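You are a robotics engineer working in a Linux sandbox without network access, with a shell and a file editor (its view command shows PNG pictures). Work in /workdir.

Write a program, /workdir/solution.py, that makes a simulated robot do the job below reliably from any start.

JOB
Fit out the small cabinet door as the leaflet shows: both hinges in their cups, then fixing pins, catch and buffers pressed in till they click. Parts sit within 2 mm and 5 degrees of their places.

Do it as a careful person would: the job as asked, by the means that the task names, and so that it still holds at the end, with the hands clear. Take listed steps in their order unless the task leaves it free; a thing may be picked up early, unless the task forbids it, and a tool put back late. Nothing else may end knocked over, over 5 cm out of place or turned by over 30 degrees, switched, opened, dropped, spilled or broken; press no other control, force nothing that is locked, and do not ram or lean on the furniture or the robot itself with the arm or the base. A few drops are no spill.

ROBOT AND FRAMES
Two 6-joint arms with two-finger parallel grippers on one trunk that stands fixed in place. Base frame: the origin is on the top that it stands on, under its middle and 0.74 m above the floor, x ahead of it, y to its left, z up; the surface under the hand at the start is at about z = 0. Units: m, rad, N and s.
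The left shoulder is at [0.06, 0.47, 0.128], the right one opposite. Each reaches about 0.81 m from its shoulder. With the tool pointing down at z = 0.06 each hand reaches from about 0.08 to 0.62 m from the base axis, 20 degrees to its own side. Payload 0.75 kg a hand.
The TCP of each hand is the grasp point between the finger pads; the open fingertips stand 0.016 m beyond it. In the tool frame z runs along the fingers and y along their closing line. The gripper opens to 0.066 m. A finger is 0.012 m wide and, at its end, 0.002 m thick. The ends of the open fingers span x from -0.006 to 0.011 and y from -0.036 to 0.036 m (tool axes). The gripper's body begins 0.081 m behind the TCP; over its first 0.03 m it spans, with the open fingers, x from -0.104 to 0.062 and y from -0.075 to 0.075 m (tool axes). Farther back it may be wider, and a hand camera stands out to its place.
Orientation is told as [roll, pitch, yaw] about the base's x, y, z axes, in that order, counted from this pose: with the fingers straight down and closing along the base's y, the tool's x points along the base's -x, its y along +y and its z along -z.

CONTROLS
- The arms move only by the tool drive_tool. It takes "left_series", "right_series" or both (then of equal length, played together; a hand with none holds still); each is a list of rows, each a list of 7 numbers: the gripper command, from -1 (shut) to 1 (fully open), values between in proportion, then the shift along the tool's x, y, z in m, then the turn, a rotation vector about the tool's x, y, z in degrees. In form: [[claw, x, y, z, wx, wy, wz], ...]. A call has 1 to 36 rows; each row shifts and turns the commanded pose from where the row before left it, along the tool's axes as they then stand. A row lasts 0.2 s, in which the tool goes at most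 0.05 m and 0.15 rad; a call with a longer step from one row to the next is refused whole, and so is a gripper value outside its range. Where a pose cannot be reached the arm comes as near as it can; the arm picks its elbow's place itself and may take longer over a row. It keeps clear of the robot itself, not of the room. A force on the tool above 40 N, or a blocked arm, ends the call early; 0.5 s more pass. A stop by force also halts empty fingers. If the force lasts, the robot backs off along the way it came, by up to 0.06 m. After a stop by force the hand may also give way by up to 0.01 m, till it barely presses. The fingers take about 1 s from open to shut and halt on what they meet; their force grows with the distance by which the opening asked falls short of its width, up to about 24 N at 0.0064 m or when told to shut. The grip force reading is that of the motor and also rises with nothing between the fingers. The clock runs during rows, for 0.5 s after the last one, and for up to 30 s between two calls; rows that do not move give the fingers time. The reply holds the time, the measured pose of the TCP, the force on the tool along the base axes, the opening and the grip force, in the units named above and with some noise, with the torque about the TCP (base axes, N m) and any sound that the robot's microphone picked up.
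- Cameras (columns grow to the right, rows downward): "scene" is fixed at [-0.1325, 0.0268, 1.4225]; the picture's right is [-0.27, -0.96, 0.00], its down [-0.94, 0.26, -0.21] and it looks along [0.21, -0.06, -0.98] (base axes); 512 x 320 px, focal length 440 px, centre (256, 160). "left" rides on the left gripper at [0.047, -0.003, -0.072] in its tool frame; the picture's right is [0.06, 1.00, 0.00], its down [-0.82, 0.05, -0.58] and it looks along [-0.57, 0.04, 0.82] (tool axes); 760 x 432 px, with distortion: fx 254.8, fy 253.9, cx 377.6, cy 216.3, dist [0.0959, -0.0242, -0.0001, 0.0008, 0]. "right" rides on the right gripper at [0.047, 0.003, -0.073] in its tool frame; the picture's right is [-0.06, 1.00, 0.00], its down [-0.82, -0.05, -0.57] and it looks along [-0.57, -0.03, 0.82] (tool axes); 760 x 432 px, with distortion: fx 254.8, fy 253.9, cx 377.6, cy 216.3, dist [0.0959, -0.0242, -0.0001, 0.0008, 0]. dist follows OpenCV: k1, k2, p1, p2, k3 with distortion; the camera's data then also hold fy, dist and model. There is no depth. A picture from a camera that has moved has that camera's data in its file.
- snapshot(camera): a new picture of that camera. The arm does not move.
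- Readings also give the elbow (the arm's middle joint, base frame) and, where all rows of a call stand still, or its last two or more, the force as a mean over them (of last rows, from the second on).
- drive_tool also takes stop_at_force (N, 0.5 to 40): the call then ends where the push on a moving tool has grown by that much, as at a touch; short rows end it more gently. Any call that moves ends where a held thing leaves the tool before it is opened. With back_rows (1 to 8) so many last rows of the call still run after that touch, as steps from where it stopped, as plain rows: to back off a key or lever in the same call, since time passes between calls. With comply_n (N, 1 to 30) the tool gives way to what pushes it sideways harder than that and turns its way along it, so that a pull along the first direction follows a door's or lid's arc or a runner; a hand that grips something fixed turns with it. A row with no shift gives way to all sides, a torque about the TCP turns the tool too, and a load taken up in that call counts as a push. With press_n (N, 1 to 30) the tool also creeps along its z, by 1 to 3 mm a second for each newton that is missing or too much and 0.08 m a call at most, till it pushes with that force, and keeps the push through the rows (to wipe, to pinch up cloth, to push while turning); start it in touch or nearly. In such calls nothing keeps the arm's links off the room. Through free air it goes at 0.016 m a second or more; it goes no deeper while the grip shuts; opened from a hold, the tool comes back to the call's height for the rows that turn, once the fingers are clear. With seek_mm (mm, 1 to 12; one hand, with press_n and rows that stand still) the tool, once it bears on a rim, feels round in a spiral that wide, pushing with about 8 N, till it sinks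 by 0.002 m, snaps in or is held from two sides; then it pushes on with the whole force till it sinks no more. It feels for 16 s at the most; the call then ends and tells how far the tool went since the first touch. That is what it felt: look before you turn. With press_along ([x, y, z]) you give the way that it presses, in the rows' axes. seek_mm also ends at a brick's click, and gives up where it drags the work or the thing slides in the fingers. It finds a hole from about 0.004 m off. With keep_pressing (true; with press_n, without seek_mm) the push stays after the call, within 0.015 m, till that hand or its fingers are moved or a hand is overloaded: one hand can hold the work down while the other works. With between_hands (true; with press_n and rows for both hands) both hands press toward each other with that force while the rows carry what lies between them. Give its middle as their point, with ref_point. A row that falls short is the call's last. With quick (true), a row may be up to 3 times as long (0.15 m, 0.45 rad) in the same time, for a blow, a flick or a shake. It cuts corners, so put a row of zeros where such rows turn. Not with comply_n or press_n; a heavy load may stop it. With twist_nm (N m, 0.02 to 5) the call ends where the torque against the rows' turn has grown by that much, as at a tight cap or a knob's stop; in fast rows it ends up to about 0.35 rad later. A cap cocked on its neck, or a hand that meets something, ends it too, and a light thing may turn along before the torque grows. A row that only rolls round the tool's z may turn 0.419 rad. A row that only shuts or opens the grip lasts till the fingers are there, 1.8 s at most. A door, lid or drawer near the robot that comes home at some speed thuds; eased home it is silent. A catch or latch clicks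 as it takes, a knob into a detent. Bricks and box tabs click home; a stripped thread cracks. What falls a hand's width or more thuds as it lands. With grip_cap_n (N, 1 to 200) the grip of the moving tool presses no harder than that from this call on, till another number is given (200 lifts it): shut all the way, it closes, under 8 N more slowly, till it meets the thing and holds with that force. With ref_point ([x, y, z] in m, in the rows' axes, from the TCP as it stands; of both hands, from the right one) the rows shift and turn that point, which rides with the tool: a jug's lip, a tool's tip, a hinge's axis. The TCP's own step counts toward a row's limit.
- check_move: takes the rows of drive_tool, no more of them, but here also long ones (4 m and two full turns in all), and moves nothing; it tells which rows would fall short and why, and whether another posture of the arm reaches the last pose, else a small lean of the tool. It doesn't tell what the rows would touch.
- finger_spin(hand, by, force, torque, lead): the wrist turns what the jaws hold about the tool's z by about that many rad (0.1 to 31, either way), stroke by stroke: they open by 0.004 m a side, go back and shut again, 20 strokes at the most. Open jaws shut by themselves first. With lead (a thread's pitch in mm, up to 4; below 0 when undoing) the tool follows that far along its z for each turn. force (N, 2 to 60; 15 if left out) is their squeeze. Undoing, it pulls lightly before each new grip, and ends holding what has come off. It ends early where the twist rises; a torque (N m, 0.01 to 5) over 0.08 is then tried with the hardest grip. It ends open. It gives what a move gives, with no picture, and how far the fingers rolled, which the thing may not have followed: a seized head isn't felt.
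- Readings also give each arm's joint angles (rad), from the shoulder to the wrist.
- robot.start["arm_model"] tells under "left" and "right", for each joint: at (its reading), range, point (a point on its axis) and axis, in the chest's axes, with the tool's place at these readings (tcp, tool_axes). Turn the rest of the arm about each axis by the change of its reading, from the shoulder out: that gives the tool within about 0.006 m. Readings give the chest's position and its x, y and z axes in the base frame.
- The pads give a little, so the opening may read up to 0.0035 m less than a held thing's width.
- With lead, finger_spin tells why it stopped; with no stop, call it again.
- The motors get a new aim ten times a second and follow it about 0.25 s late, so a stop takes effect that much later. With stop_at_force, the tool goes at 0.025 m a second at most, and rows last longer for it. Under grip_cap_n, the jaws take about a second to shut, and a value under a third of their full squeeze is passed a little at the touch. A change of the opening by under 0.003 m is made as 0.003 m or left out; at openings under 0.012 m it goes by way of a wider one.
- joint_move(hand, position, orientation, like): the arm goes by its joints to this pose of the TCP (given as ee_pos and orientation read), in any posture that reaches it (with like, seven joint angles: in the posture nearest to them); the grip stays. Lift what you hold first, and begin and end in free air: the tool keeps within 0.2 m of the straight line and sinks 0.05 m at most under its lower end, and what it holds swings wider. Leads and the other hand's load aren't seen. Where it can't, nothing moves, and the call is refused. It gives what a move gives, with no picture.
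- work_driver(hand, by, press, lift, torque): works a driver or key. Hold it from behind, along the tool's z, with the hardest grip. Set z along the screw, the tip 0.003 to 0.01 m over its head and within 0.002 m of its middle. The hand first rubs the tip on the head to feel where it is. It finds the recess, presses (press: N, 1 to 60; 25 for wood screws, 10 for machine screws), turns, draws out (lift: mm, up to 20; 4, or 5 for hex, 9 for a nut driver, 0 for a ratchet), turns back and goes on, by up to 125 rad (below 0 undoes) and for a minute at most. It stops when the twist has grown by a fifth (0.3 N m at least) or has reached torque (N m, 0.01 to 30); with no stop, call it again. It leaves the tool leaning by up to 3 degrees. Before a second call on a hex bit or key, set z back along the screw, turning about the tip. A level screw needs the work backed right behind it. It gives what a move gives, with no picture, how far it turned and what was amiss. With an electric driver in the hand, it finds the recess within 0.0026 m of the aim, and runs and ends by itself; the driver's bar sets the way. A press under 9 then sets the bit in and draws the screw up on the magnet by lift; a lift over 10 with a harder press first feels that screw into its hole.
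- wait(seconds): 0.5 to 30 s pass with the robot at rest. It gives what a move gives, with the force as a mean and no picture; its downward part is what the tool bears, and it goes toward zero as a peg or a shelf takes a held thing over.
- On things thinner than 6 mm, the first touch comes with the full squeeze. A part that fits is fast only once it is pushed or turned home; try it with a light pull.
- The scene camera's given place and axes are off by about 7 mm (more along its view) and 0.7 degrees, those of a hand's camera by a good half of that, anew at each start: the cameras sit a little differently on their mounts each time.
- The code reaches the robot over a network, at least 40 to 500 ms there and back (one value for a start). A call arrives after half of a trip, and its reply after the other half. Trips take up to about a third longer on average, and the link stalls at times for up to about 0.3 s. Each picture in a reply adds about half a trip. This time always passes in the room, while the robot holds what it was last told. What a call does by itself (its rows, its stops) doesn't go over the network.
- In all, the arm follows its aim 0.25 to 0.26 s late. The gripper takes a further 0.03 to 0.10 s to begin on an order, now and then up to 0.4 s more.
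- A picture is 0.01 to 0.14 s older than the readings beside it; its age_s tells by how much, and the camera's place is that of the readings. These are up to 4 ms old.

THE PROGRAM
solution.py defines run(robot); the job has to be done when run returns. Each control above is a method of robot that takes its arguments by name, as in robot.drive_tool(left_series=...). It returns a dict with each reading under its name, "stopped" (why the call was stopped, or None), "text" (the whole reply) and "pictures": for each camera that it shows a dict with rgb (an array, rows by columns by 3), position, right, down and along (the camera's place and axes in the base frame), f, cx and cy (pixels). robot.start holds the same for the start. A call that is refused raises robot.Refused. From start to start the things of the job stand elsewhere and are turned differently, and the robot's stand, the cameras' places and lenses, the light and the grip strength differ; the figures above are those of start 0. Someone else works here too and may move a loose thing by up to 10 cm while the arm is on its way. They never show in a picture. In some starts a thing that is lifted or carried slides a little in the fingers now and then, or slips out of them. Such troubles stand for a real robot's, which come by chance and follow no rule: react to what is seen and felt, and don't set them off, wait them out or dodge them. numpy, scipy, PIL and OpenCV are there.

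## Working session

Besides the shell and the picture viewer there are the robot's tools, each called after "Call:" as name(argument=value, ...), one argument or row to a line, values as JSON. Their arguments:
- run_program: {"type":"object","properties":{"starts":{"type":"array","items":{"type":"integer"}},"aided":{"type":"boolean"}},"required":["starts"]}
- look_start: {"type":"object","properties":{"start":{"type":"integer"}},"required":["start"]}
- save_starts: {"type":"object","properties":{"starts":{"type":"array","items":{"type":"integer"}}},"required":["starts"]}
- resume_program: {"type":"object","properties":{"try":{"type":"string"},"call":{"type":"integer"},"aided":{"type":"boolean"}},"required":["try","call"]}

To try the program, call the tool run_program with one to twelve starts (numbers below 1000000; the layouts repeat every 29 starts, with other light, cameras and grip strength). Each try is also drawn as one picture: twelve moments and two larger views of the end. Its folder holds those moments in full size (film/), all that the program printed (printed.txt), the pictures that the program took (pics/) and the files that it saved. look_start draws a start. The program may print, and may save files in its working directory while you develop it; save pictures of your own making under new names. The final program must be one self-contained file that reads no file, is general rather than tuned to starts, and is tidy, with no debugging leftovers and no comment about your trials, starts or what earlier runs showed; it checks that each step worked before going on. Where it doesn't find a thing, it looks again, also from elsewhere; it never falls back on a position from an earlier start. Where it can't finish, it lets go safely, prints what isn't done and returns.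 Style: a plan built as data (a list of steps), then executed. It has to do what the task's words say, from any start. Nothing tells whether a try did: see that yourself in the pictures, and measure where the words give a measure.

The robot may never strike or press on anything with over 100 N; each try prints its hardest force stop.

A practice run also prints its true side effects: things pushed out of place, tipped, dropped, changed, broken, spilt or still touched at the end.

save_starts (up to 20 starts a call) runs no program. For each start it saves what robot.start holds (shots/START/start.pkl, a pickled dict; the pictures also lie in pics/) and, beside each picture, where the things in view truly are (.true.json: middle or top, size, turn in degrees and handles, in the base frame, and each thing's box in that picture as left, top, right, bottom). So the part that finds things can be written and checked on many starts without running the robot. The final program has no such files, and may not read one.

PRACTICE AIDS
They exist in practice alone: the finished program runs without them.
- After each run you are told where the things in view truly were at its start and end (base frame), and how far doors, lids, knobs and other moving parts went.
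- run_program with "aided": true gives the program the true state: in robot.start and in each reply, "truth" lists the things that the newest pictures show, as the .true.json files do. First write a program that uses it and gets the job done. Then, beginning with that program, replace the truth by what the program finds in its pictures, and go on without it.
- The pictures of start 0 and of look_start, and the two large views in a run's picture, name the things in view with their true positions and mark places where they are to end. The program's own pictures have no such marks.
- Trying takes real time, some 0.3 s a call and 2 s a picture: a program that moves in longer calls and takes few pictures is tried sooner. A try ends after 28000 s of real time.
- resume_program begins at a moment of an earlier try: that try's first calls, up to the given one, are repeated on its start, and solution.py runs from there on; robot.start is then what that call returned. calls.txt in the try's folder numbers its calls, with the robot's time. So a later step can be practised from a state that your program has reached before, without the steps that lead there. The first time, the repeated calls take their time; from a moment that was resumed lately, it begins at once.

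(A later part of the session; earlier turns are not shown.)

```bash
cd /workdir && cat src/70_plan.py src/80_eyes.py
```

```text
# ---------------------------------------------------------------- choosing poses and ways

HOVER = 0.022               # how far over its work the hand stops to look
RELEASE_GAP = 0.004
# Bends of the shoulder and the elbow that lift a way over what is under it, the smallest first.
DETOURS = sorted((np.array([0, shoulder, elbow, 0, 0, 0]) for shoulder in (0, -0.07, -0.15, -0.3, -0.5, 0.15)
                  for elbow in (0, -0.08, -0.18, -0.35, -0.6, 0.2)), key=np.linalg.norm)


def ranked(options):
    """The options that have a score above zero in their first place, the best first."""
    return sorted((option for option in options if option[0] > 0), key=lambda option: -option[0])


def fingertip_height(tool, width):
    return min(carry(tool, finger_points(width, side, (16,)))[:, 2].min() for side in (1, -1))


@dataclass(eq=False)
class Hold:
    """One way for an arm to take a part."""
    arm: Arm
    grip: Grip
    flip: int
    lean: float
    gap: float

    @property
    def opening(self):
        return self.grip.width * MM + 2 * self.gap

    def tool(self, part):
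        across = self.flip * part.pose[:3, :3] @ self.grip.axis
        down = unit(across[2] * across - UP)
        axes = np.c_[np.cross(across, down), across, down] @ rot(-Y * self.lean)
        contact = np.array([3 + 4 * self.lean, 0, 10]) * MM
        tool = frame(carry(part.pose, np.array(self.grip.centre) * MM) - axes @ contact, axes)
        return shifted(tool, UP * max(0, part.bottom + 0.0012 - fingertip_height(tool, self.opening)))

    def held(self, part):
        """The part in the tool's axes."""
        return Part(part.kind, part.kind.righted(inverse(self.tool(part)) @ part.pose, -UP))


class Planner:
    """Lists what the arms can do on the bench, the easiest way first."""

    def __init__(self, bench, arms):
        self.bench, self.arms = bench, arms

    def ease(self, arm, tool, width, rise=0.0, ignore=(), room=0.006):
        """From 0 to 1, how freely the arm takes a pose, and the one that much over it."""
        joints = [arm.joints_for(shifted(tool, UP * height)) for height in {0.0, rise}]
        slack = ramp(min(map(arm.slack, joints)), 0.01, 0.15)
        return slack and np.sqrt(slack) * ramp(min(self.bench.clearance(arm, q, width, ignore=ignore)
                                                   for q in joints), 0.0005, room)

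    def routes(self, arm, goal, width, held=None):
        """Ways to some joint positions that keep clear of things, the lowest first."""
        def room(q):
            return self.bench.clearance(arm, q, width, held) if arm.slack(q) > -0.04 else -1.0

        shares = np.linspace(0, 1, 2 * len(arm.joint_line(arm.q, goal)) + 6)
        line = arm.q + shares[:, None] * (goal - arm.q)
        arch = np.sin(np.pi * shares) ** 0.8
        ends = np.interp(shares, [0, 0.15, 0.85, 1], [min(room(arm.q), 0.012), 0.012, 0.012, min(room(goal), 0.012)])
        for give, detour in itertools.product((0.002, 0.008), DETOURS):
            path = line + arch[:, None] * detour
            if all(room(path[k]) > ends[k] - give for k in np.argsort(-arch)):
                yield arm.in_rows(path)

    def viewpoints(self, place, distance, arms, wish):
        """Tool poses that show a place from some distance; wish(arm, axes, ray) rates each from 0 to 1."""
        options = []
        for arm, azimuth, lean in itertools.product(arms, range(0, 360, 20), (12, 0, -12, -24, -36, -48, 25)):
            axes = tool_axes(bearing(place - arm.shoulder) + azimuth * DEG, lean * DEG)
            ray = axes @ rot(-Y * 12 * DEG) @ UP
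            tool = frame(place - distance * ray - axes @ arm.mount()[:3, 3], axes)
            rating = wish(arm, axes, ray)
            options.append((rating and rating * self.ease(arm, tool, OPENING, room=0.015), arm, tool))
        return ranked(options)

    def fetchings(self, part):
        """Ways to take a part in order to move it."""
        options, grips = [], part.kind.grips
        if part.kind.symmetry > 2 and abs(part.pose[2, 2]) > 0.95:
            grips = [replace(grips[0], axis=heading(angle * DEG)) for angle in range(0, 180, 15)]
        for grip in sorted((grip for grip in grips if abs(part.pose[2, :3] @ grip.axis) < 0.6),
                           key=lambda grip: -grip.merit):
            if sum(score > grip.merit for score, _ in options) >= 14:
                break
            for arm, flip, lean in itertools.product(self.arms, (1, -1), (0, 12, -12, 24, -24, 36, -34, 48, -42)):
                holds = [Hold(arm, grip, flip, lean * DEG, gap * MM) for gap in (6.5, 4, 2.5)]
                merit = grip.merit * np.cos(lean * DEG) ** 2
                options += ranked((merit * self.ease(arm, hold.tool(part), hold.opening, HOVER), hold)
                                  for hold in holds)[:1]
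        return ranked(options)

    def seatings(self, arm, held, seat, width, ignore=()):
        """Ways to bring a held part to its seat, each as the seat's pose turned to suit."""
        options = []
        for turn in np.arange(0, 360, max(15, 360 // held.kind.symmetry)) * DEG:
            goal = seat @ frame(axes=rot(UP * turn))
            tool = goal @ inverse(held.pose)
            tool = shifted(tool, UP * stop_height(tool, goal))
            options.append((self.ease(arm, tool, width + 2 * RELEASE_GAP, 0.03, ignore), goal))
        return ranked(options)

    def fitting_holds(self, part, seat):
        """The holds in which an arm can bring a part of this kind to a seat."""
        options = []
        for arm, (rank, lean) in itertools.product(self.arms, enumerate(part.kind.leans)):
            hold = Hold(arm, part.kind.grips[0], 1, lean * DEG, 0.0065)
            ways = self.seatings(arm, hold.held(Part(part.kind, part.kind.lying(np.zeros(3), 0))), seat,
                                 hold.grip.width * MM, [part])
            options.append((ways[0][0] * 0.9 ** rank if ways else 0, hold))
        return ranked(options)

    def direct_holds(self, part, fitting_holds):
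        """Those of the holds that take a part from the door as it lies, leaning to suit where it is tipped."""
        if not self.bench.level(part.place) or abs(part.pose[2, 1]) > 0.15:
            return []
        holds = [(score, replace(hold, lean=hold.lean + part.kind.tipped(part.pose))) for score, hold in fitting_holds]
        eases = [self.ease(hold.arm, hold.tool(part), hold.opening, HOVER) for _, hold in holds]
        return ranked((score * ease, hold) for (score, hold), ease in zip(holds, eases) if ease > 0.2)

    def spots(self, part, holds):
        """Free poses on the door for a part to lie in, rated by how well one of the holds takes it there."""
        options = []
        for x, y in itertools.product((-0.01, -0.04, 0.015), (0, -0.055, 0.055)):
            lying = [Part(part.kind, self.bench.door @ part.kind.lying(np.array([x, y, 0]), yaw))
                     for yaw in np.arange(0, 360, 15) * DEG]
            scores = np.array([max((score * self.ease(hold.arm, hold.tool(spot), hold.opening, HOVER, [part])
                                    for score, hold in holds[:2]), default=0) for spot in lying])
            for spot, score in zip(lying, ndimage.minimum_filter1d(scores, 3, mode="wrap") + 0.3 * scores):
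                room = self.bench.from_low(carry(spot.pose, spot.kind.corners), [part]).min()
                options.append(((score + 0.02) * ramp(room, 0.004, 0.02) * (1 - np.hypot(x, y)), spot.pose))
        return ranked(options)

    def placings(self, arm, held, width, spots, ignore=()):
        """Ways to lay a held part down in one of the spots."""
        options = [(0, None)]
        for score, spot in spots:
            if score > 0.7 * max(option[0] for option in options):
                tool = spot @ inverse(held.pose)
                options.append((score * self.ease(arm, tool, width + 2 * RELEASE_GAP, HOVER, ignore), spot))
        return ranked(options)

    def pressings(self, top):
        """Tool poses with the shut fingertips on a point."""
        options = []
        for arm, azimuth, lean, side in itertools.product(self.arms, range(0, 360, 30), (0, 12, 24), (0, 12, -12, 24, -24)):
            axes = tool_axes(azimuth * DEG, lean * DEG, side * DEG)
            tool = frame(top - axes @ (np.array([3 + 4.5 * min(lean / 12, 1), 0, 16]) * MM), axes)
            upright = (-axes[2, 2]) ** 6 * (1 - 0.01 * lean)
            options.append((upright * self.ease(arm, shifted(tool, UP * 0.004), 0.0, 0.03), arm, tool))
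        return ranked(options)


def stop_height(tool, seat):
    """How far short of its seat a part has to be let go, for the fingertips to stay off the face."""
    return max(0.0, seat[2, 3] + 0.0012 - fingertip_height(tool, 0.02))


# ---------------------------------------------------------------- moving and looking

# Poses from which the left hand sights the door to calibrate itself; the right one mirrors them.
# Each is a place, then azimuth, lean, side lean and roll in degrees.
CALIBRATION_POSES = [((0.25, 0.17, 0.22), 50, 0, 0, 0), ((0.27, 0.08, 0.13), 62, -12, 0, 0),
                     ((0.25, 0.04, 0.12), 60, 30, 0, 0), ((0.30, 0.05, 0.13), 60, 0, 0, -70),
                     ((0.24, 0.04, 0.13), 60, 10, -25, 40), ((0.30, 0.05, 0.13), 55, 10, 25, 0),
                     ((0.27, -0.02, 0.15), 60, 35, 0, 150), ((0.27, 0.02, 0.11), 60, 15, 0, -120)]
# Places that each hand looks at to survey its half of the table: distance from its shoulder, degrees inward.
SURVEY_PLACES = [(0.28, 5), (0.17, 15), (0.17, 80), (0.28, 45), (0.28, 85), (0.40, 82), (0.52, 76),
                 (0.40, 45), (0.50, 32), (0.52, 8), (0.40, 8)]
DOOR_WHITE = block(np.linspace(-70, 50, 7), np.linspace(-100, 100, 9), [0])


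class Eyes:
    """Takes the hands around the bench and keeps track of what their cameras show."""

    def __init__(self, robot):
        self.arms = [Arm(robot, side) for side in ("left", "right")]
        self.bench = self.planner = None
        self.surveys = 0

    def park(self, arm):
        """Take an arm to its own side, high over the table; from a tight place it first edges out."""
        goal = frame([0.30, arm.outward * 0.40, 0.23], tool_axes(-arm.outward * 10 * DEG))
        if np.linalg.norm(twist_between(goal, arm.pose)) < 0.1:
            return
        if self.bench is None:
            arm.follow(arm.joint_line(arm.q, arm.joints_at(goal)))
            return
        for _ in range(4):
            if self.move(arm, goal):
                return
            arm.slide(shifted(arm.pose, 0.025 * unit((goal - arm.pose)[:3, 3] + 0.2 * UP)))
        raise Trouble(f"the {arm.side} arm finds no way back")

    def move(self, arm, tool, opening=None, then=None):
        """Go to a pose, from which another can be reached; False where there is no such way."""
        opening = arm.opening if opening is None else opening
        goals = [arm.joints_for(pose) for pose in (tool, tool if then is None else then)]
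        if min(map(arm.slack, goals)) < -0.02:
            return False
        width = arm.width if arm.held else min(opening, arm.width)
        for path in itertools.islice(self.planner.routes(arm, goals[0], width, arm.held), 0, 9, 3):
            if opening < arm.opening - 0.003:
                arm.open_to(opening)
            anywhere, at_end = arm.objections(path + goals[1:])
            if at_end:
                return False
            if not anywhere:
                break
        else:
            return False
        arm.drift, arm.opening = np.eye(4), min(opening, arm.opening)
        arrived = arm.follow(path)
        off = np.linalg.norm((tool - arm.pose)[:3, 3])
        if not arrived and off > 0.015:
            raise Trouble(f"the {arm.side} arm was stopped on its way")
        if off > 0.005:
            arm.slide(tool)
        if opening > arm.opening:
            arm.open_to(opening)
            return then is None or not arm.objections(goals[1:])[0]
        return True

    def travel(self, arm, tool, opening=None, then=None):
        """Move one arm, with the other out of its way."""
        self.park(self.arms[arm is self.arms[0]])
        return self.move(arm, tool, opening, then)

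    def calibrate(self):
        """Find the door, and from views of it how each arm and its camera differ from their readings."""
        for arm in self.arms:
            self.park(arm)
        door = None
        for arm in self.arms:
            door = self.study_door(arm, door)
            self.park(arm)
            if len(arm.sightings) < 5:
                raise Trouble(f"the {arm.side} hand's camera cannot make out the door")
        self.bench = Bench(self.anchor(door), self.arms)
        self.planner = Planner(self.bench, self.arms)

    def study_door(self, arm, door):
        """Let one hand sight the door from many poses, again where that failed; gives the door's pose."""
        poses, whites = list(CALIBRATION_POSES), []
        for pose in 2 * poses:
            place, azimuth, lean, side, roll = pose
            axes = tool_axes(-arm.outward * azimuth * DEG, lean * DEG, arm.outward * side * DEG)
            tool = frame(np.array(place) * [1, arm.outward, 1], axes @ rot(UP * arm.outward * roll * DEG))
            if door is not None:
                tool = shifted(tool, (door[:3, 3] - X * 0.3) * [0.6, 0.5, 0])
            nearer = (arm.joints_for(shifted(tool, k * np.array([-3, 10 * arm.outward, 0]) * MM)) for k in range(12))
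            goal = next((q for q in nearer if arm.slack(q) > 0.02), None)
            if pose not in poses or goal is None:
                continue
            arm.follow(arm.joint_line(arm.q, goal))
            if not arm.sightings:
                arm.white = colour_cast(arm.snapshot().rgb * arm.white, 0.2)
            view = arm.snapshot()
            if not arm.sightings:
                seen, share = rough_door(view)
                if share < 0.4:
                    continue
                door = seen if door is None else door
                view.pose = door @ inverse(seen) @ view.pose
            doubt = (8 * MM, 2.5 * DEG) if len(arm.sightings) < 3 else (4 * MM, 1.5 * DEG)
            view.pose, information, count = sight_door(view, door, *doubt)
            if count > 50:
                poses.remove(pose)
                arm.learn(view, information)
                pixels = view.project(carry(door, DOOR_WHITE))
                whites += list(sample(view.rgb, pixels[sample(view.free, pixels, 0) == 1]) * arm.white)
        arm.white = colour_cast(np.array(whites), 1.0)
        return door

    def anchor(self, door):
        """Shift the door, and all that was measured on it, till the shoulders stand where they should."""
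        told = np.array([arm.shoulder for arm in self.arms])
        found = told + [arm.calibration[:3] for arm in self.arms]
        turn = rot(UP * wrap(bearing(told[0] - told[1]) - bearing(found[0] - found[1])))
        change = frame((told.mean(axis=0) - turn @ found.mean(axis=0)) * [1, 1, 0], turn)
        for arm in self.arms:
            arm.sightings = [(q, change @ seen, root) for q, seen, root in arm.sightings]
            arm.calibrate()
        return change @ door

    def look(self, arm):
        """A picture; where it shows the door, that tells more exactly where the hand is."""
        view = arm.snapshot()
        parts = self.bench.parts()
        if arm.held:
            parts.append(Part(arm.held.kind, arm.true_pose(view.q) @ arm.held.pose))
        hidden = [view.around(body) for part in parts for body in part.bodies]
        pose, _, count = sight_door(view, self.bench.door, 1.2 * MM, 0.25 * DEG, hidden)
        arm.drift = np.eye(4)
        if count >= 20 and from_rim(self.bench.door, arm.pose[:3, 3]) < 0.03:
            arm.drift, view.pose = pose @ inverse(view.pose), pose
        return view

    def look_at(self, place, distance, wish, arms=None):
        for _, arm, tool in self.planner.viewpoints(place, distance, arms or self.arms, wish)[:12]:
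            if self.travel(arm, tool, OPENING):
                return self.look(arm)
        return None

    def parts_in(self, sights, reach):
        """The loose parts in some views, each within some reach of the place that it was taken of."""
        def search(view, near, kinds, known):
            def wanted(place):
                return (np.linalg.norm(place - near) < reach and unit(place - view.pose[:3, 3])[2] < -0.55
                        and self.bench.could_lie(place))

            view = copy.copy(view)
            bodies = self.bench.bodies() + [body for part in self.bench.fitted + known for body in part.bodies]
            view.free = view.free * (1 - view.filled([view.around(body) for body in bodies], 2))
            return find_parts(view, self.bench.door, wanted, filter(self.bench.missing, kinds))

        hinges = distinct(best_first([part for sight in sights for part in search(*sight, [HINGE], [])]))
        hinges = hinges[:self.bench.missing(HINGE)]
        return distinct(hinges + best_first([part for sight in sights
                                             for part in search(*sight, [CATCH, BUFFER, PIN], hinges)]))

    def survey(self):
        """Look over the whole table, each time from other places, and list the loose parts anew."""
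        farther, around = [(0, 0), (0.05, 18), (-0.04, -10)][self.surveys % 3]
        self.surveys += 1
        views = []
        for arm, (radius, angle) in itertools.product(self.arms, SURVEY_PLACES):
            outward = heading(-arm.outward * min(angle + around, 95) * DEG)
            place = arm.shoulder * [1, 1, 0] + (radius + farther) * outward
            view = self.look_at(place, 0.26, lambda _, axes, ray: ramp(-axes[:, 0] @ outward, 0.3, 1) * ray[2] ** 4, [arm])
            if view:
                self.bench.add(view)
                views.append((view, place))
        self.bench.map_out()
        self.bench.loose = self.parts_in(views, 0.3)

    def close_view(self, place, distance, unlike=None, arms=None):
        """A look at a place from above or, given another view, from well beside that one."""
        def wish(arm, axes, ray):
            handy = 1 - 0.2 * np.linalg.norm(arm.pose[:3, 3] - place) - 0.02 * np.linalg.norm(axes - arm.pose[:3, :3])
            if unlike is None:
                return handy * ray[2] ** 4
            apart = np.arccos(np.clip(ray @ unit(place - unlike.pose[:3, 3]), -1, 1))
            return handy * ramp(apart, 10 * DEG, 35 * DEG) * ray[2] ** 2

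        for farther in (0, 0.04, 0.09):
            view = self.look_at(place, distance + farther, wish, arms)
            if view:
                return view
        raise Trouble("no camera gets near enough")

    def inspect(self, part):
        """Look closely for a loose part where it was last seen, and around there; gives it as it lies now."""
        bench, kind = self.bench, part.kind
        for distance in (0.125, 0.22, 0.125):
            view = self.close_view(part.place, distance + 1.2 * kind.radius)
            found = self.parts_in([(view, part.place)], 0.16)
            unmoved = fit_part([view], kind, part.pose, leeway(1.5, 1, 3, 5), 6)
            if bench.level(part.place) and unmoved.match > 0.7:
                found = distinct(best_first([*found, replace(unmoved, match=0.9 * unmoved.match)]))
            seen = min((other for other in found if other.kind is kind), default=None,
                       key=lambda other: np.linalg.norm(other.place - part.place))
            bench.forget(part)
            bench.loose = distinct([other for other in found if other is seen or other.match > 0.7]
                                   + bench.loose + found)
            if seen and distance < 0.2 and np.linalg.norm(seen.place - part.place) < 0.03:
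                return self.measure(seen, view)
            if seen is None and distance > 0.2:
                break
            part = seen or part
        raise Trouble(f"the {kind.name} is not where it was seen")

    def measure(self, part, view):
        """Fix a loose part's pose; where it may lean or be tipped, that takes a second view."""
        kind, views = part.kind, [view]
        level = self.bench.level(part.place)
        if not level or part.match < 0.75 or kind is HINGE:
            views.append(self.close_view(part.place, 0.125 + 1.2 * kind.radius, unlike=view))
            under, yaw = part.place * [1, 1, 0] + UP * level, bearing(part.pose[:3, 1]) - np.pi / 2
            turns = (0, np.pi) if part.match < 0.75 and kind is not HINGE else (0,)
            guesses = [part.pose] + [kind.lying(under, yaw + turn, rest) for rest in kind.rests for turn in turns]
            fits = [fit_part(views, kind, guess, leeway(3, 4, 15, 8), 7) for guess in guesses]
            seen = max(fits, key=lambda fit: fit.match * kind.odds(kind.righted(fit.pose)))
            part.pose, part.match = kind.righted(seen.pose), seen.match
        flat = levelled(part, level)
        if flat is not None:
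            seen = fit_part(views, kind, flat, leeway(2, 0.1, 0.3, 6), 3)
            part.pose, part.match = seen.pose, seen.match
        if part.match < 0.35:
            self.bench.forget(part)
            raise Trouble(f"what looked like a {kind.name} is none")
        return part
```

```bash
cd /workdir && cat src/30_view.py src/40_door.py; cat dev/trace.py; grep -n "buffer" runs/020_start47/trace.txt | head -5; wc -l runs/020_start47/trace.txt
```

```text
# ---------------------------------------------------------------- pictures

OPENING = 0.066
# A finger's sections from its base to its tip in the tool's axes, mm: z, x from and to, inner and outer face.
FINGER = np.array([(-81, -24, 22, 3, 24), (-55, -24, 31, 3, 24), (-47, -22, 29, 3, 23),
                   (-35, -18, 21, 3, 20), (16, -2.5, 8.5, 0, 1.5)])


@cache
def shut_finger(depths, across):
    sections = [[np.interp(z, FINGER[:, 0], column) for column in FINGER.T] for z in depths]
    return np.array([(x, y, z) for z, first, last, *faces in sections
                     for x in np.linspace(first, last, across) for y in faces]) * MM


def finger_points(width, side, depths, across=2):
    """Points on both faces of a finger at the given tool z (mm)."""
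    return (shut_finger(depths, across) + Y * width / 2) * [1, side, 1]


def camera_pose(picture):
    left, _, right = np.linalg.svd(np.array([picture["right"], picture["down"], picture["along"]]).T)
    return frame(picture["position"], left @ right)


class View:
    """A hand camera's picture with the pose that it was taken from."""

    def __init__(self, picture, pose, q, mount, width, white=(1, 1, 1)):
        self.rgb = (picture["rgb"] / white).astype(np.float32)
        self.focal = np.array([picture["f"], picture.get("fy", picture["f"])])
        self.centre = np.array([picture["cx"], picture["cy"]])
        self.distortion = np.array(picture.get("dist", np.zeros(5)), float)
        self.pose, self.q, self.mount, self.width = pose, q, mount, width

    def project(self, points, pose=None):
        """Pixels of points; those that the lens cannot see land far outside the picture."""
        pose = self.pose if pose is None else pose
        local = (points - pose[:3, 3]) @ pose[:3, :3]
        depth = np.maximum(local[..., 2], 0.005)
        x, y = local[..., 0] / depth, local[..., 1] / depth
        spread = np.minimum(x * x + y * y, 3.0)
        k1, k2, p1, p2, k3 = self.distortion
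        gain = 1 + spread * (k1 + spread * (k2 + spread * k3))
        bent = np.stack([x * gain + 2 * p1 * x * y + p2 * (spread + 2 * x * x),
                         y * gain + 2 * p2 * x * y + p1 * (spread + 2 * y * y)], -1)
        return bent * self.focal + self.centre

    def on_level(self, pixel, height):
        """Where the ray through a pixel meets a horizontal plane."""
        matrix = np.array([[self.focal[0], 0, self.centre[0]], [0, self.focal[1], self.centre[1]], [0, 0, 1]])
        flat = cv2.undistortPoints(np.array([[pixel]], float), matrix, self.distortion)[0, 0]
        ray = self.pose[:3, :3] @ np.r_[flat, 1]
        return self.pose[:3, 3] + ray * (height - self.pose[2, 3]) / min(ray[2], -1e-3)

    def filled(self, outlines, grow=0):
        """A mask of the picture with these outlines filled in and grown by some pixels."""
        mask = np.zeros(self.rgb.shape[:2], np.uint8)
        for outline in outlines:
            cv2.fillPoly(mask, [np.int32(np.clip(outline, -4000, 4000) * 16)], 1, shift=4)
        return cv2.dilate(mask, np.ones((2 * grow + 1,) * 2)).astype(np.float32)

    def around(self, points):
        """The outline of a convex body, from those of its points that are in front of the camera."""
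        ahead = points[(points - self.pose[:3, 3]) @ self.pose[:3, 2] > 0.01]
        return cv2.convexHull(np.float32(self.project(ahead))) if len(ahead) else np.zeros((1, 1, 2))

    @cached_property
    def free(self):
        """1 where the hand's own fingers do not hide the scene."""
        sections = [self.project(finger_points(self.width, side, depths), self.mount)
                    for side in (1, -1) for depths in ((16, -35), (-35, -47, -55, -81))]
        return 1 - self.filled([cv2.convexHull(np.float32(section)) for section in sections], 3)

    @cached_property
    def light(self):
        return cv2.GaussianBlur(self.rgb.mean(axis=2), (0, 0), 0.6)

    @cached_property
    def crispness(self):
        """High on the edges of things, low on soft shadows."""
        shade = np.log(self.light + 15)
        return np.abs(slopes(cv2.GaussianBlur(shade, (0, 0), 0.7) - cv2.GaussianBlur(shade, (0, 0), 2.5)))

    @cached_property
    def tints(self):
        red, green, blue = cv2.split(np.log(cv2.GaussianBlur(self.rgb, (0, 0), 1.0) + 6))
        return red - blue, red + blue - 2 * green

    @property
    def warmth(self):
        """High on all wood, near zero on grey things."""
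        return self.tints[0]

    @property
    def redness(self):
        """Near zero on the table, above it on the catch, below it on the yellow racks."""
        return self.tints[1]


def sample(image, pixels, outside=np.nan):
    """Interpolated image values at an array of pixels."""
    flat = np.reshape(pixels, (-1, 2)).astype(np.float32)
    padded = np.resize(flat, (len(flat) // 1000 + 1, 1000, 2))
    values = cv2.remap(image, padded[..., 0], padded[..., 1], cv2.INTER_LINEAR, borderValue=(outside,) * 4)
    return values.reshape(-1, *image.shape[2:])[:len(flat)].reshape(np.shape(pixels)[:-1] + image.shape[2:])


def slopes(image):
    """An image's gradient, as complex numbers."""
    return (cv2.Sobel(image, -1, 1, 0) + 1j * cv2.Sobel(image, -1, 0, 1)) / 8


def morphed(image, operation, width):
    return cv2.morphologyEx(np.float32(image), operation, np.ones((width, width)))


def convex_patches(mask, smallest):
    """A mask with its small patches left out and the others filled to their convex outlines."""
    filled = np.zeros(mask.shape, np.uint8)
    for contour in cv2.findContours(np.uint8(mask), cv2.RETR_EXTERNAL, cv2.CHAIN_APPROX_SIMPLE)[0]:
        if cv2.contourArea(contour) >= smallest:
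            cv2.fillPoly(filled, [cv2.convexHull(contour)], 1)
    return filled > 0


def saturation(rgb):
    return np.ptp(rgb, axis=-1) / (rgb.max(axis=-1) + 8)


def colour_cast(rgb, share):
    """The camera's colour for white, from that share of some pixels which is the palest without being burnt out."""
    rgb = np.reshape(rgb, (-1, 3))
    rgb = rgb[(rgb.max(axis=1) < 250) & (rgb.min(axis=1) > 60) & (saturation(rgb) < 0.24)]
    if len(rgb) < 10:
        return np.ones(3)
    pale = rgb[rgb.min(axis=1) >= np.quantile(rgb.min(axis=1), 1 - share)]
    return np.median(pale / pale.mean(axis=1, keepdims=True), axis=0)


# ---------------------------------------------------------------- the door
# Its axes: origin in the middle of its top face, x toward the hinge edge, z up.

DOOR_HALF = np.array([0.105, 0.150])
DOOR_TOP = 0.018
CUPS = [np.array([0.0826, y, 0]) for y in (0.090, -0.090)]
PIN_HOLES = [np.array([0.0716, y, 0]) for y in (0.116, 0.064, -0.116, -0.064)]
CATCH_HOLES = [np.array([-0.0816, y, 0]) for y in (0.016, -0.016)]
BUFFER_HOLES = [np.array([-0.0876, y, 0]) for y in (0.130, -0.130)]


def door_outline():
    """Points on the top face's edges and hole rims, with normals that lead off the face."""
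    points, normals = [], []
    for along, across in ((0, 1), (1, 0)):
        for sign, offset in itertools.product((1, -1), np.arange(0.004, 2 * DOOR_HALF[along], 0.004)):
            normals.append(sign * np.eye(3)[across])
            points.append(normals[-1] * DOOR_HALF[across] + np.eye(3)[along] * (offset - DOOR_HALF[along]))
    rims = ((CUPS, 0.0184, 32), (PIN_HOLES, 0.0039, 12), (CATCH_HOLES, 0.0034, 12), (BUFFER_HOLES, 0.0049, 12))
    for centres, radius, count in rims:
        for centre, angle in itertools.product(centres, np.arange(count) * 2 * np.pi / count):
            normals.append(-heading(angle))
            points.append(centre + radius * heading(angle))
    return np.array(points), np.array(normals)


DOOR_POINTS, DOOR_NORMALS = door_outline()
DOOR_RIM = np.concatenate([np.linspace(a, b, 20) for a, b in itertools.pairwise(
    np.array([(1, 1, 0), (-1, 1, 0), (-1, -1, 0), (1, -1, 0), (1, 1, 0)]) * np.r_[DOOR_HALF, 0])])


def from_rim(door, points):
    """How far points lie outside the door's outline."""
    return np.max(np.abs(carry(inverse(door), points)[..., :2]) - DOOR_HALF, axis=-1)


def rough_door(view):
    """The door's pose that best matches the pale patch on the wood, and the share that matches."""
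    coloured = saturation(view.rgb) > 0.24
    pale = (~coloured & (view.rgb.min(axis=2) > 110)).astype(np.float32) - coloured
    grid = np.stack(np.meshgrid(np.linspace(-1.2, 1.2, 18), np.linspace(-1.2, 1.2, 24), [0]), -1).reshape(-1, 3)
    sign = np.where(np.abs(grid).max(axis=1) < 1, 1.0, -1.0)
    grid[:, :2] *= DOOR_HALF
    best, best_score = None, -np.inf
    places = np.array(list(itertools.product(np.arange(0.2, 0.42, 0.006), np.arange(-0.16, 0.16, 0.006),
                                             [DOOR_TOP])))
    for yaw in np.arange(-15, 16, 3) * DEG:
        scores = sample(pale, view.project(places[:, None] + grid @ rot(UP * yaw).T), 0) @ sign / len(grid)
        if scores.max() > best_score:
            best, best_score = frame(places[scores.argmax()], rot(UP * yaw)), scores.max()
    return best, best_score


def door_edges(view, pose, points, normals, reach):
    """Near each projected point: the step from the white face to wood, its normal, and if found."""
    pixels = view.project(points, pose)
    along = view.project(points + np.cross(UP, normals) * MM, pose) - pixels
    across = unit(along[:, ::-1] * [1, -1])
    across *= np.sign(np.sum(across * (view.project(points + normals * MM, pose) - pixels), axis=1))[:, None]
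    offsets = np.arange(-reach - 3, reach + 3.1, 0.5)
    profile = sample(view.rgb, pixels[:, None] + offsets[:, None] * across[:, None])
    white, colour = profile.min(axis=2), saturation(profile)
    step = white[:, 4:-8] - white[:, 8:-4]
    plausible = ((colour[:, :-12] < 0.2) & (colour[:, 12:] > 0.27)
                 & (white[:, :-12] > 70) & (white[:, 12:] < 0.75 * white[:, :-12]))
    score = np.nan_to_num(np.where(plausible, step, 0))
    peak = np.clip(score.argmax(axis=1), 1, step.shape[1] - 2)
    rows = np.arange(len(points))
    before, top, after = (step[rows, peak + k] for k in (-1, 0, 1))
    found = (score[rows, peak] > 15) & (top >= before) & (top >= after)
    offset = offsets[6:-6][peak] + 0.25 * (before - after) / (before - 2 * top + after - 1e-6)
    return pixels + across * offset[:, None], across, found


def sight_door(view, door, shift, turn, hidden=()):
    """Measure the camera's pose on the door, given how far off it may be and the outlines that hide the door.

    Gives the pose, the information that the picture holds on it, and the number of edge points.
    """
    points, normals = carry(door, DOOR_POINTS), DOOR_NORMALS @ door[:3, :3].T
    shown = sample(view.free * (1 - view.filled(hidden, 4)), view.project(points), 1) > 0.5
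    points, normals = points[shown], normals[shown]
    prior = np.diag(np.r_[[shift] * 3, [turn] * 3, 0.3] ** -2.0)
    widest = np.clip(2.5 * view.focal[0] * (turn + shift / max(view.pose[2, 3], 0.08)), 4, 36)
    pose, bloom = view.pose, 0.0
    for reach in np.round(np.geomspace(widest, 2.5, int(2 + widest / 7))):
        edges, across, found = door_edges(view, pose, points, normals, reach)
        if found.sum() < 12:
            return view.pose, np.zeros((6, 6)), 0
        edges, across, seen = edges[found], across[found], points[found]
        for tolerance in reach / np.array([2, 3.5, 5, 6.5]):
            miss, slope = gradient(lambda d: np.sum((view.project(seen, nudged(pose, d[:6])) - edges) * across,
                                                    axis=1) + bloom + d[6], 7)
            trust = 1 / (1 + (miss / tolerance) ** 2) / max(0.4, tolerance) ** 2
            information = slope.T @ (slope * trust[:, None])
            strayed = np.r_[twist_between(view.pose, pose), bloom]
            step = -np.linalg.solve(information + prior, slope.T @ (trust * miss) + prior @ strayed)
            pose, bloom = nudged(pose, step[:6]), bloom + step[6]
    coupled = information[:6, 6]
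    information = information[:6, :6] - np.outer(coupled, coupled) / (information[6, 6] + prior[6, 6])
    return pose, information, int(np.sum(np.abs(miss) < 0.7))


def _install():
    import functools, time, traceback
    G = globals(); ctx = dict(robot=None, depth=0, fitter=None, stack=[])
    out = open('trace.txt', 'w')
    def now():
        f = ctx['fitter']
        return max(a.reply['t'] for a in f.arms) if f and hasattr(f, 'arms') else 0
    def say(*a):
        print(f"{ctx['robot'].n:4d} {now():6.0f} " + ' ' * ctx['depth'], *a, file=out); out.flush()
    import signal, faulthandler
    def bark(*a): raise RuntimeError('watchdog')
    def watch():
        try: signal.signal(signal.SIGVTALRM, bark); signal.setitimer(signal.ITIMER_VIRTUAL, 400)
        except ValueError: pass
    def mm(v): return '[' + ' '.join(f'{x * 1000:.1f}' for x in v) + ']'
    def show(x):
        if isinstance(x, Part): return f"{x.kind.name}@{mm(x.place)} m{x.match:.2f} yaw{bearing(x.pose[:3, 1]) / DEG - 90:.0f} zx{np.round(x.pose[2, :3], 2).tolist()}"
        if isinstance(x, Hold): return f"hold({x.arm.side} {x.grip.centre} w{x.grip.width} f{x.flip} l{x.lean / DEG:.0f} g{x.gap * 1000:.1f})"
        if isinstance(x, Arm): return f"{x.side}{mm(x.pose[:3, 3])} w{x.width * 1000:.1f} F{x.force.round(1).tolist()}"
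        if isinstance(x, (Step, Kind)): return x.name
        if isinstance(x, (list, tuple)): return f"<{len(x)}:{show(x[0]) if len(x) else ''}{' ' + show(x[1]) if isinstance(x, tuple) and len(x) > 1 else ''}>"
        if isinstance(x, np.ndarray): return mm(x[:3, 3]) + f" az{bearing(-x[:3, 0]) / DEG:.0f} t{np.arccos(min(1, abs(x[2, 2]))) / DEG:.0f}" if x.shape == (4, 4) else mm(x) if x.shape == (3,) else 'arr'
        if isinstance(x, float): return f'{x:.4f}'
        return '' if x is None or callable(x) or isinstance(x, View) else str(x)
    def traced(cls, name, brief=False):
        f = getattr(cls, name)
        @functools.wraps(f)
        def g(self, *a, **k):
            head = f"{name}({', '.join(map(show, a))})"
            if not brief: say(head)
            ctx['depth'] += 1; ctx['stack'].append(name); t0 = time.time()
            try: r = f(self, *a, **k)
            except Trouble as e:
                ctx['depth'] -= 1; ctx['stack'].pop(); say('!!', head if brief else name, e); raise
            ctx['depth'] -= 1; ctx['stack'].pop()
            extra = show(a[0]) if a and isinstance(a[0], Arm) and cls is not Planner else show(self) if cls is Arm else f'{time.time() - t0:.1f}s' if cls is Planner else ''
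            if brief or r is not None: say(head if brief else name, '->', show(r), extra)
            return r
        setattr(cls, name, g)
    for n in 'calibrate survey inspect measure pick lay_down stage insert press fit recover check'.split():
        if hasattr(Fitter, n): traced(Fitter, n)
    for n in 'lower look_in_hand let_go touch_down'.split(): traced(Fitter, n, True)
    for n in 'fetchings fitting_holds direct_holds spots pressings'.split(): traced(Planner, n, True)
    traced(Arm, 'settle', True); traced(Arm, 'push', True)
    work = Fitter.work_through
    def new_work(self, plan): ctx['plan'] = plan; return work(self, plan)
    Fitter.work_through = new_work
    inner = Fitter.fit
    def saving_fit(self, step, plan):
        if 'plan' in ctx: ctx['robot'].note('state', blob=dump_state(ctx['robot'], (self, ctx['plan'])), step=step.name)
        return inner(self, step, plan)
    Fitter.fit = saving_fit
    init = Eyes.__init__
    def new_init(self, robot): ctx['fitter'] = self; init(self, robot)
    Eyes.__init__ = new_init
    look = Eyes.look
    def new_look(self, arm):
        v = look(self, arm); ctx['view'] = ctx['robot'].n; v.n = ctx['robot'].n
        ctx['robot'].note('view', side=arm.side, tag='/'.join(ctx['stack'][-2:]), pose=v.pose, q=v.q, mount=v.mount, width=v.width, white=arm.white, drift=arm.drift,
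                          door=self.bench.door, held=arm.held and (arm.held.kind.name, arm.held.pose), fitted=[(p.kind.name, p.pose) for p in self.bench.fitted])
        if 'survey' not in ctx['stack']: say('look', show(arm), 'drift', mm(twist_between(arm.true_pose(arm.q), arm.pose)[:3]))
        return v
    Eyes.look = new_look
    move = Eyes.move
    def new_move(self, arm, tool, *a, **k):
        n = ctx['robot'].n; t0 = time.time(); ok = move(self, arm, tool, *a, **k)
        if not ok: say('no way', arm.side, show(tool), 'refused' if ctx['robot'].n > n else 'route', f'{time.time() - t0:.1f}s')
        elif ctx['stack'][-1:] not in (['survey'],): say('moved', arm.side, show(tool))
        return ok
    Eyes.move = new_move
    fit = G['fit_part']
    def new_fit(views, kind, pose, *a, **k):
        r = fit(views, kind, pose, *a, **k)
        if not ctx.get('finding'):
            ctx['robot'].note('fit', views=[v.n for v in views], kind=kind.name, before=pose, after=r.pose, match=r.match, tag='/'.join(ctx['stack'][-2:]))
            d = twist_between(pose, r.pose); say('fit', show(r), 'moved', mm(r.place - carry(pose, kind.middle)), np.round(d[3:] / DEG, 1).tolist())
        return r
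    G['fit_part'] = new_fit
    find = G['find_parts']
    def new_find(view, *a, **k):
        ctx['finding'] = True; r = find(view, *a, **k); ctx['finding'] = False
        ctx['robot'].note('found', view=view.n, parts=[(p.kind.name, p.pose, p.match) for p in r])
        if 'survey' not in ctx['stack'] and r: say('found', '; '.join(map(show, r)))
        return r
    G['find_parts'] = new_find
    survey = Fitter.survey
    def new_survey(self):
        survey(self); b = self.bench
        for p in b.loose: say('  loose', show(p))
        ctx['robot'].note('bench', door=b.door, leaflet=b.leaflet, racks=b.from_racks.astype(np.float16), walls=b.from_walls.astype(np.float16),
                          loose=[(p.kind.name, p.pose, p.match) for p in b.loose], cal=[a.calibration for a in self.arms], white=[a.white for a in self.arms])
    Fitter.survey = new_survey
    drive = Arm.drive
    def new_drive(self, rows, **o):
        watch()
        ok = drive(self, rows, **o)
        odd = [l for l in self.reply['text'].split('\n') if not l.startswith(('t:', 'left_', 'right_', 'chest', 'left joints', 'right joints', 'stops so far')) and l]
        if not ok or odd or ctx['stack'][-1:] == ['push']: say('drive', len(rows), ok, show(self), odd)
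        return ok
    Arm.drive = new_drive
    plain = G['run']
    if 'BLOB' in G:
        load = G['load_state']
        def new_load(robot, blob):
            state = load(robot, blob); ctx['fitter'] = state[0]; return state
        G['load_state'] = new_load
    def run(robot):
        ctx['robot'] = Tap(robot)
        faulthandler.dump_traceback_later(3900, exit=True, file=out)
        try: signal.signal(signal.SIGALRM, bark); signal.alarm(3600)
        except ValueError: say('no alarm')
        try: G.get('experiment', plain)(ctx['robot'])
        except Exception: say(traceback.format_exc()); raise
        finally: faulthandler.cancel_dump_traceback_later()
    G['run'] = run; G['say'] = say; G['show'] = show
_install()
6: 108    195    loose buffer@[298.8 -385.9 7.5] m1.00 yaw-143 zx[1.0, -0.0, -0.01]
9: 108    195    loose buffer@[357.4 -327.4 7.5] m0.96 yaw63 zx[1.0, -0.01, 0.02]
248: 314    609    found buffer@[318.6 26.7 25.0] m0.56 yaw-104 zx[1.0, -0.0, -0.06]; pin@[317.8 24.9 23.9] m1.00 yaw-104 zx[1.0, -0.0, -0.03]
371: 431    810    found buffer@[322.3 26.8 24.6] m0.41 yaw-98 zx[0.92, -0.02, 0.4]; pin@[321.8 24.8 24.5] m1.00 yaw-91 zx[1.0, 0.01, -0.04]
428: 497    924    found buffer@[357.5 -327.0 7.5] m0.94 yaw64 zx[1.0, 0.01, -0.02]; pin@[407.4 -191.1 6.4] m0.98 yaw-251 zx[1.0, 0.01, -0.04]; pin@[372.6 -179.6 6.2] m1.00 yaw-95 zx[1.0, 0.0, -0.04]
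1013 runs/020_start47/trace.txt
```

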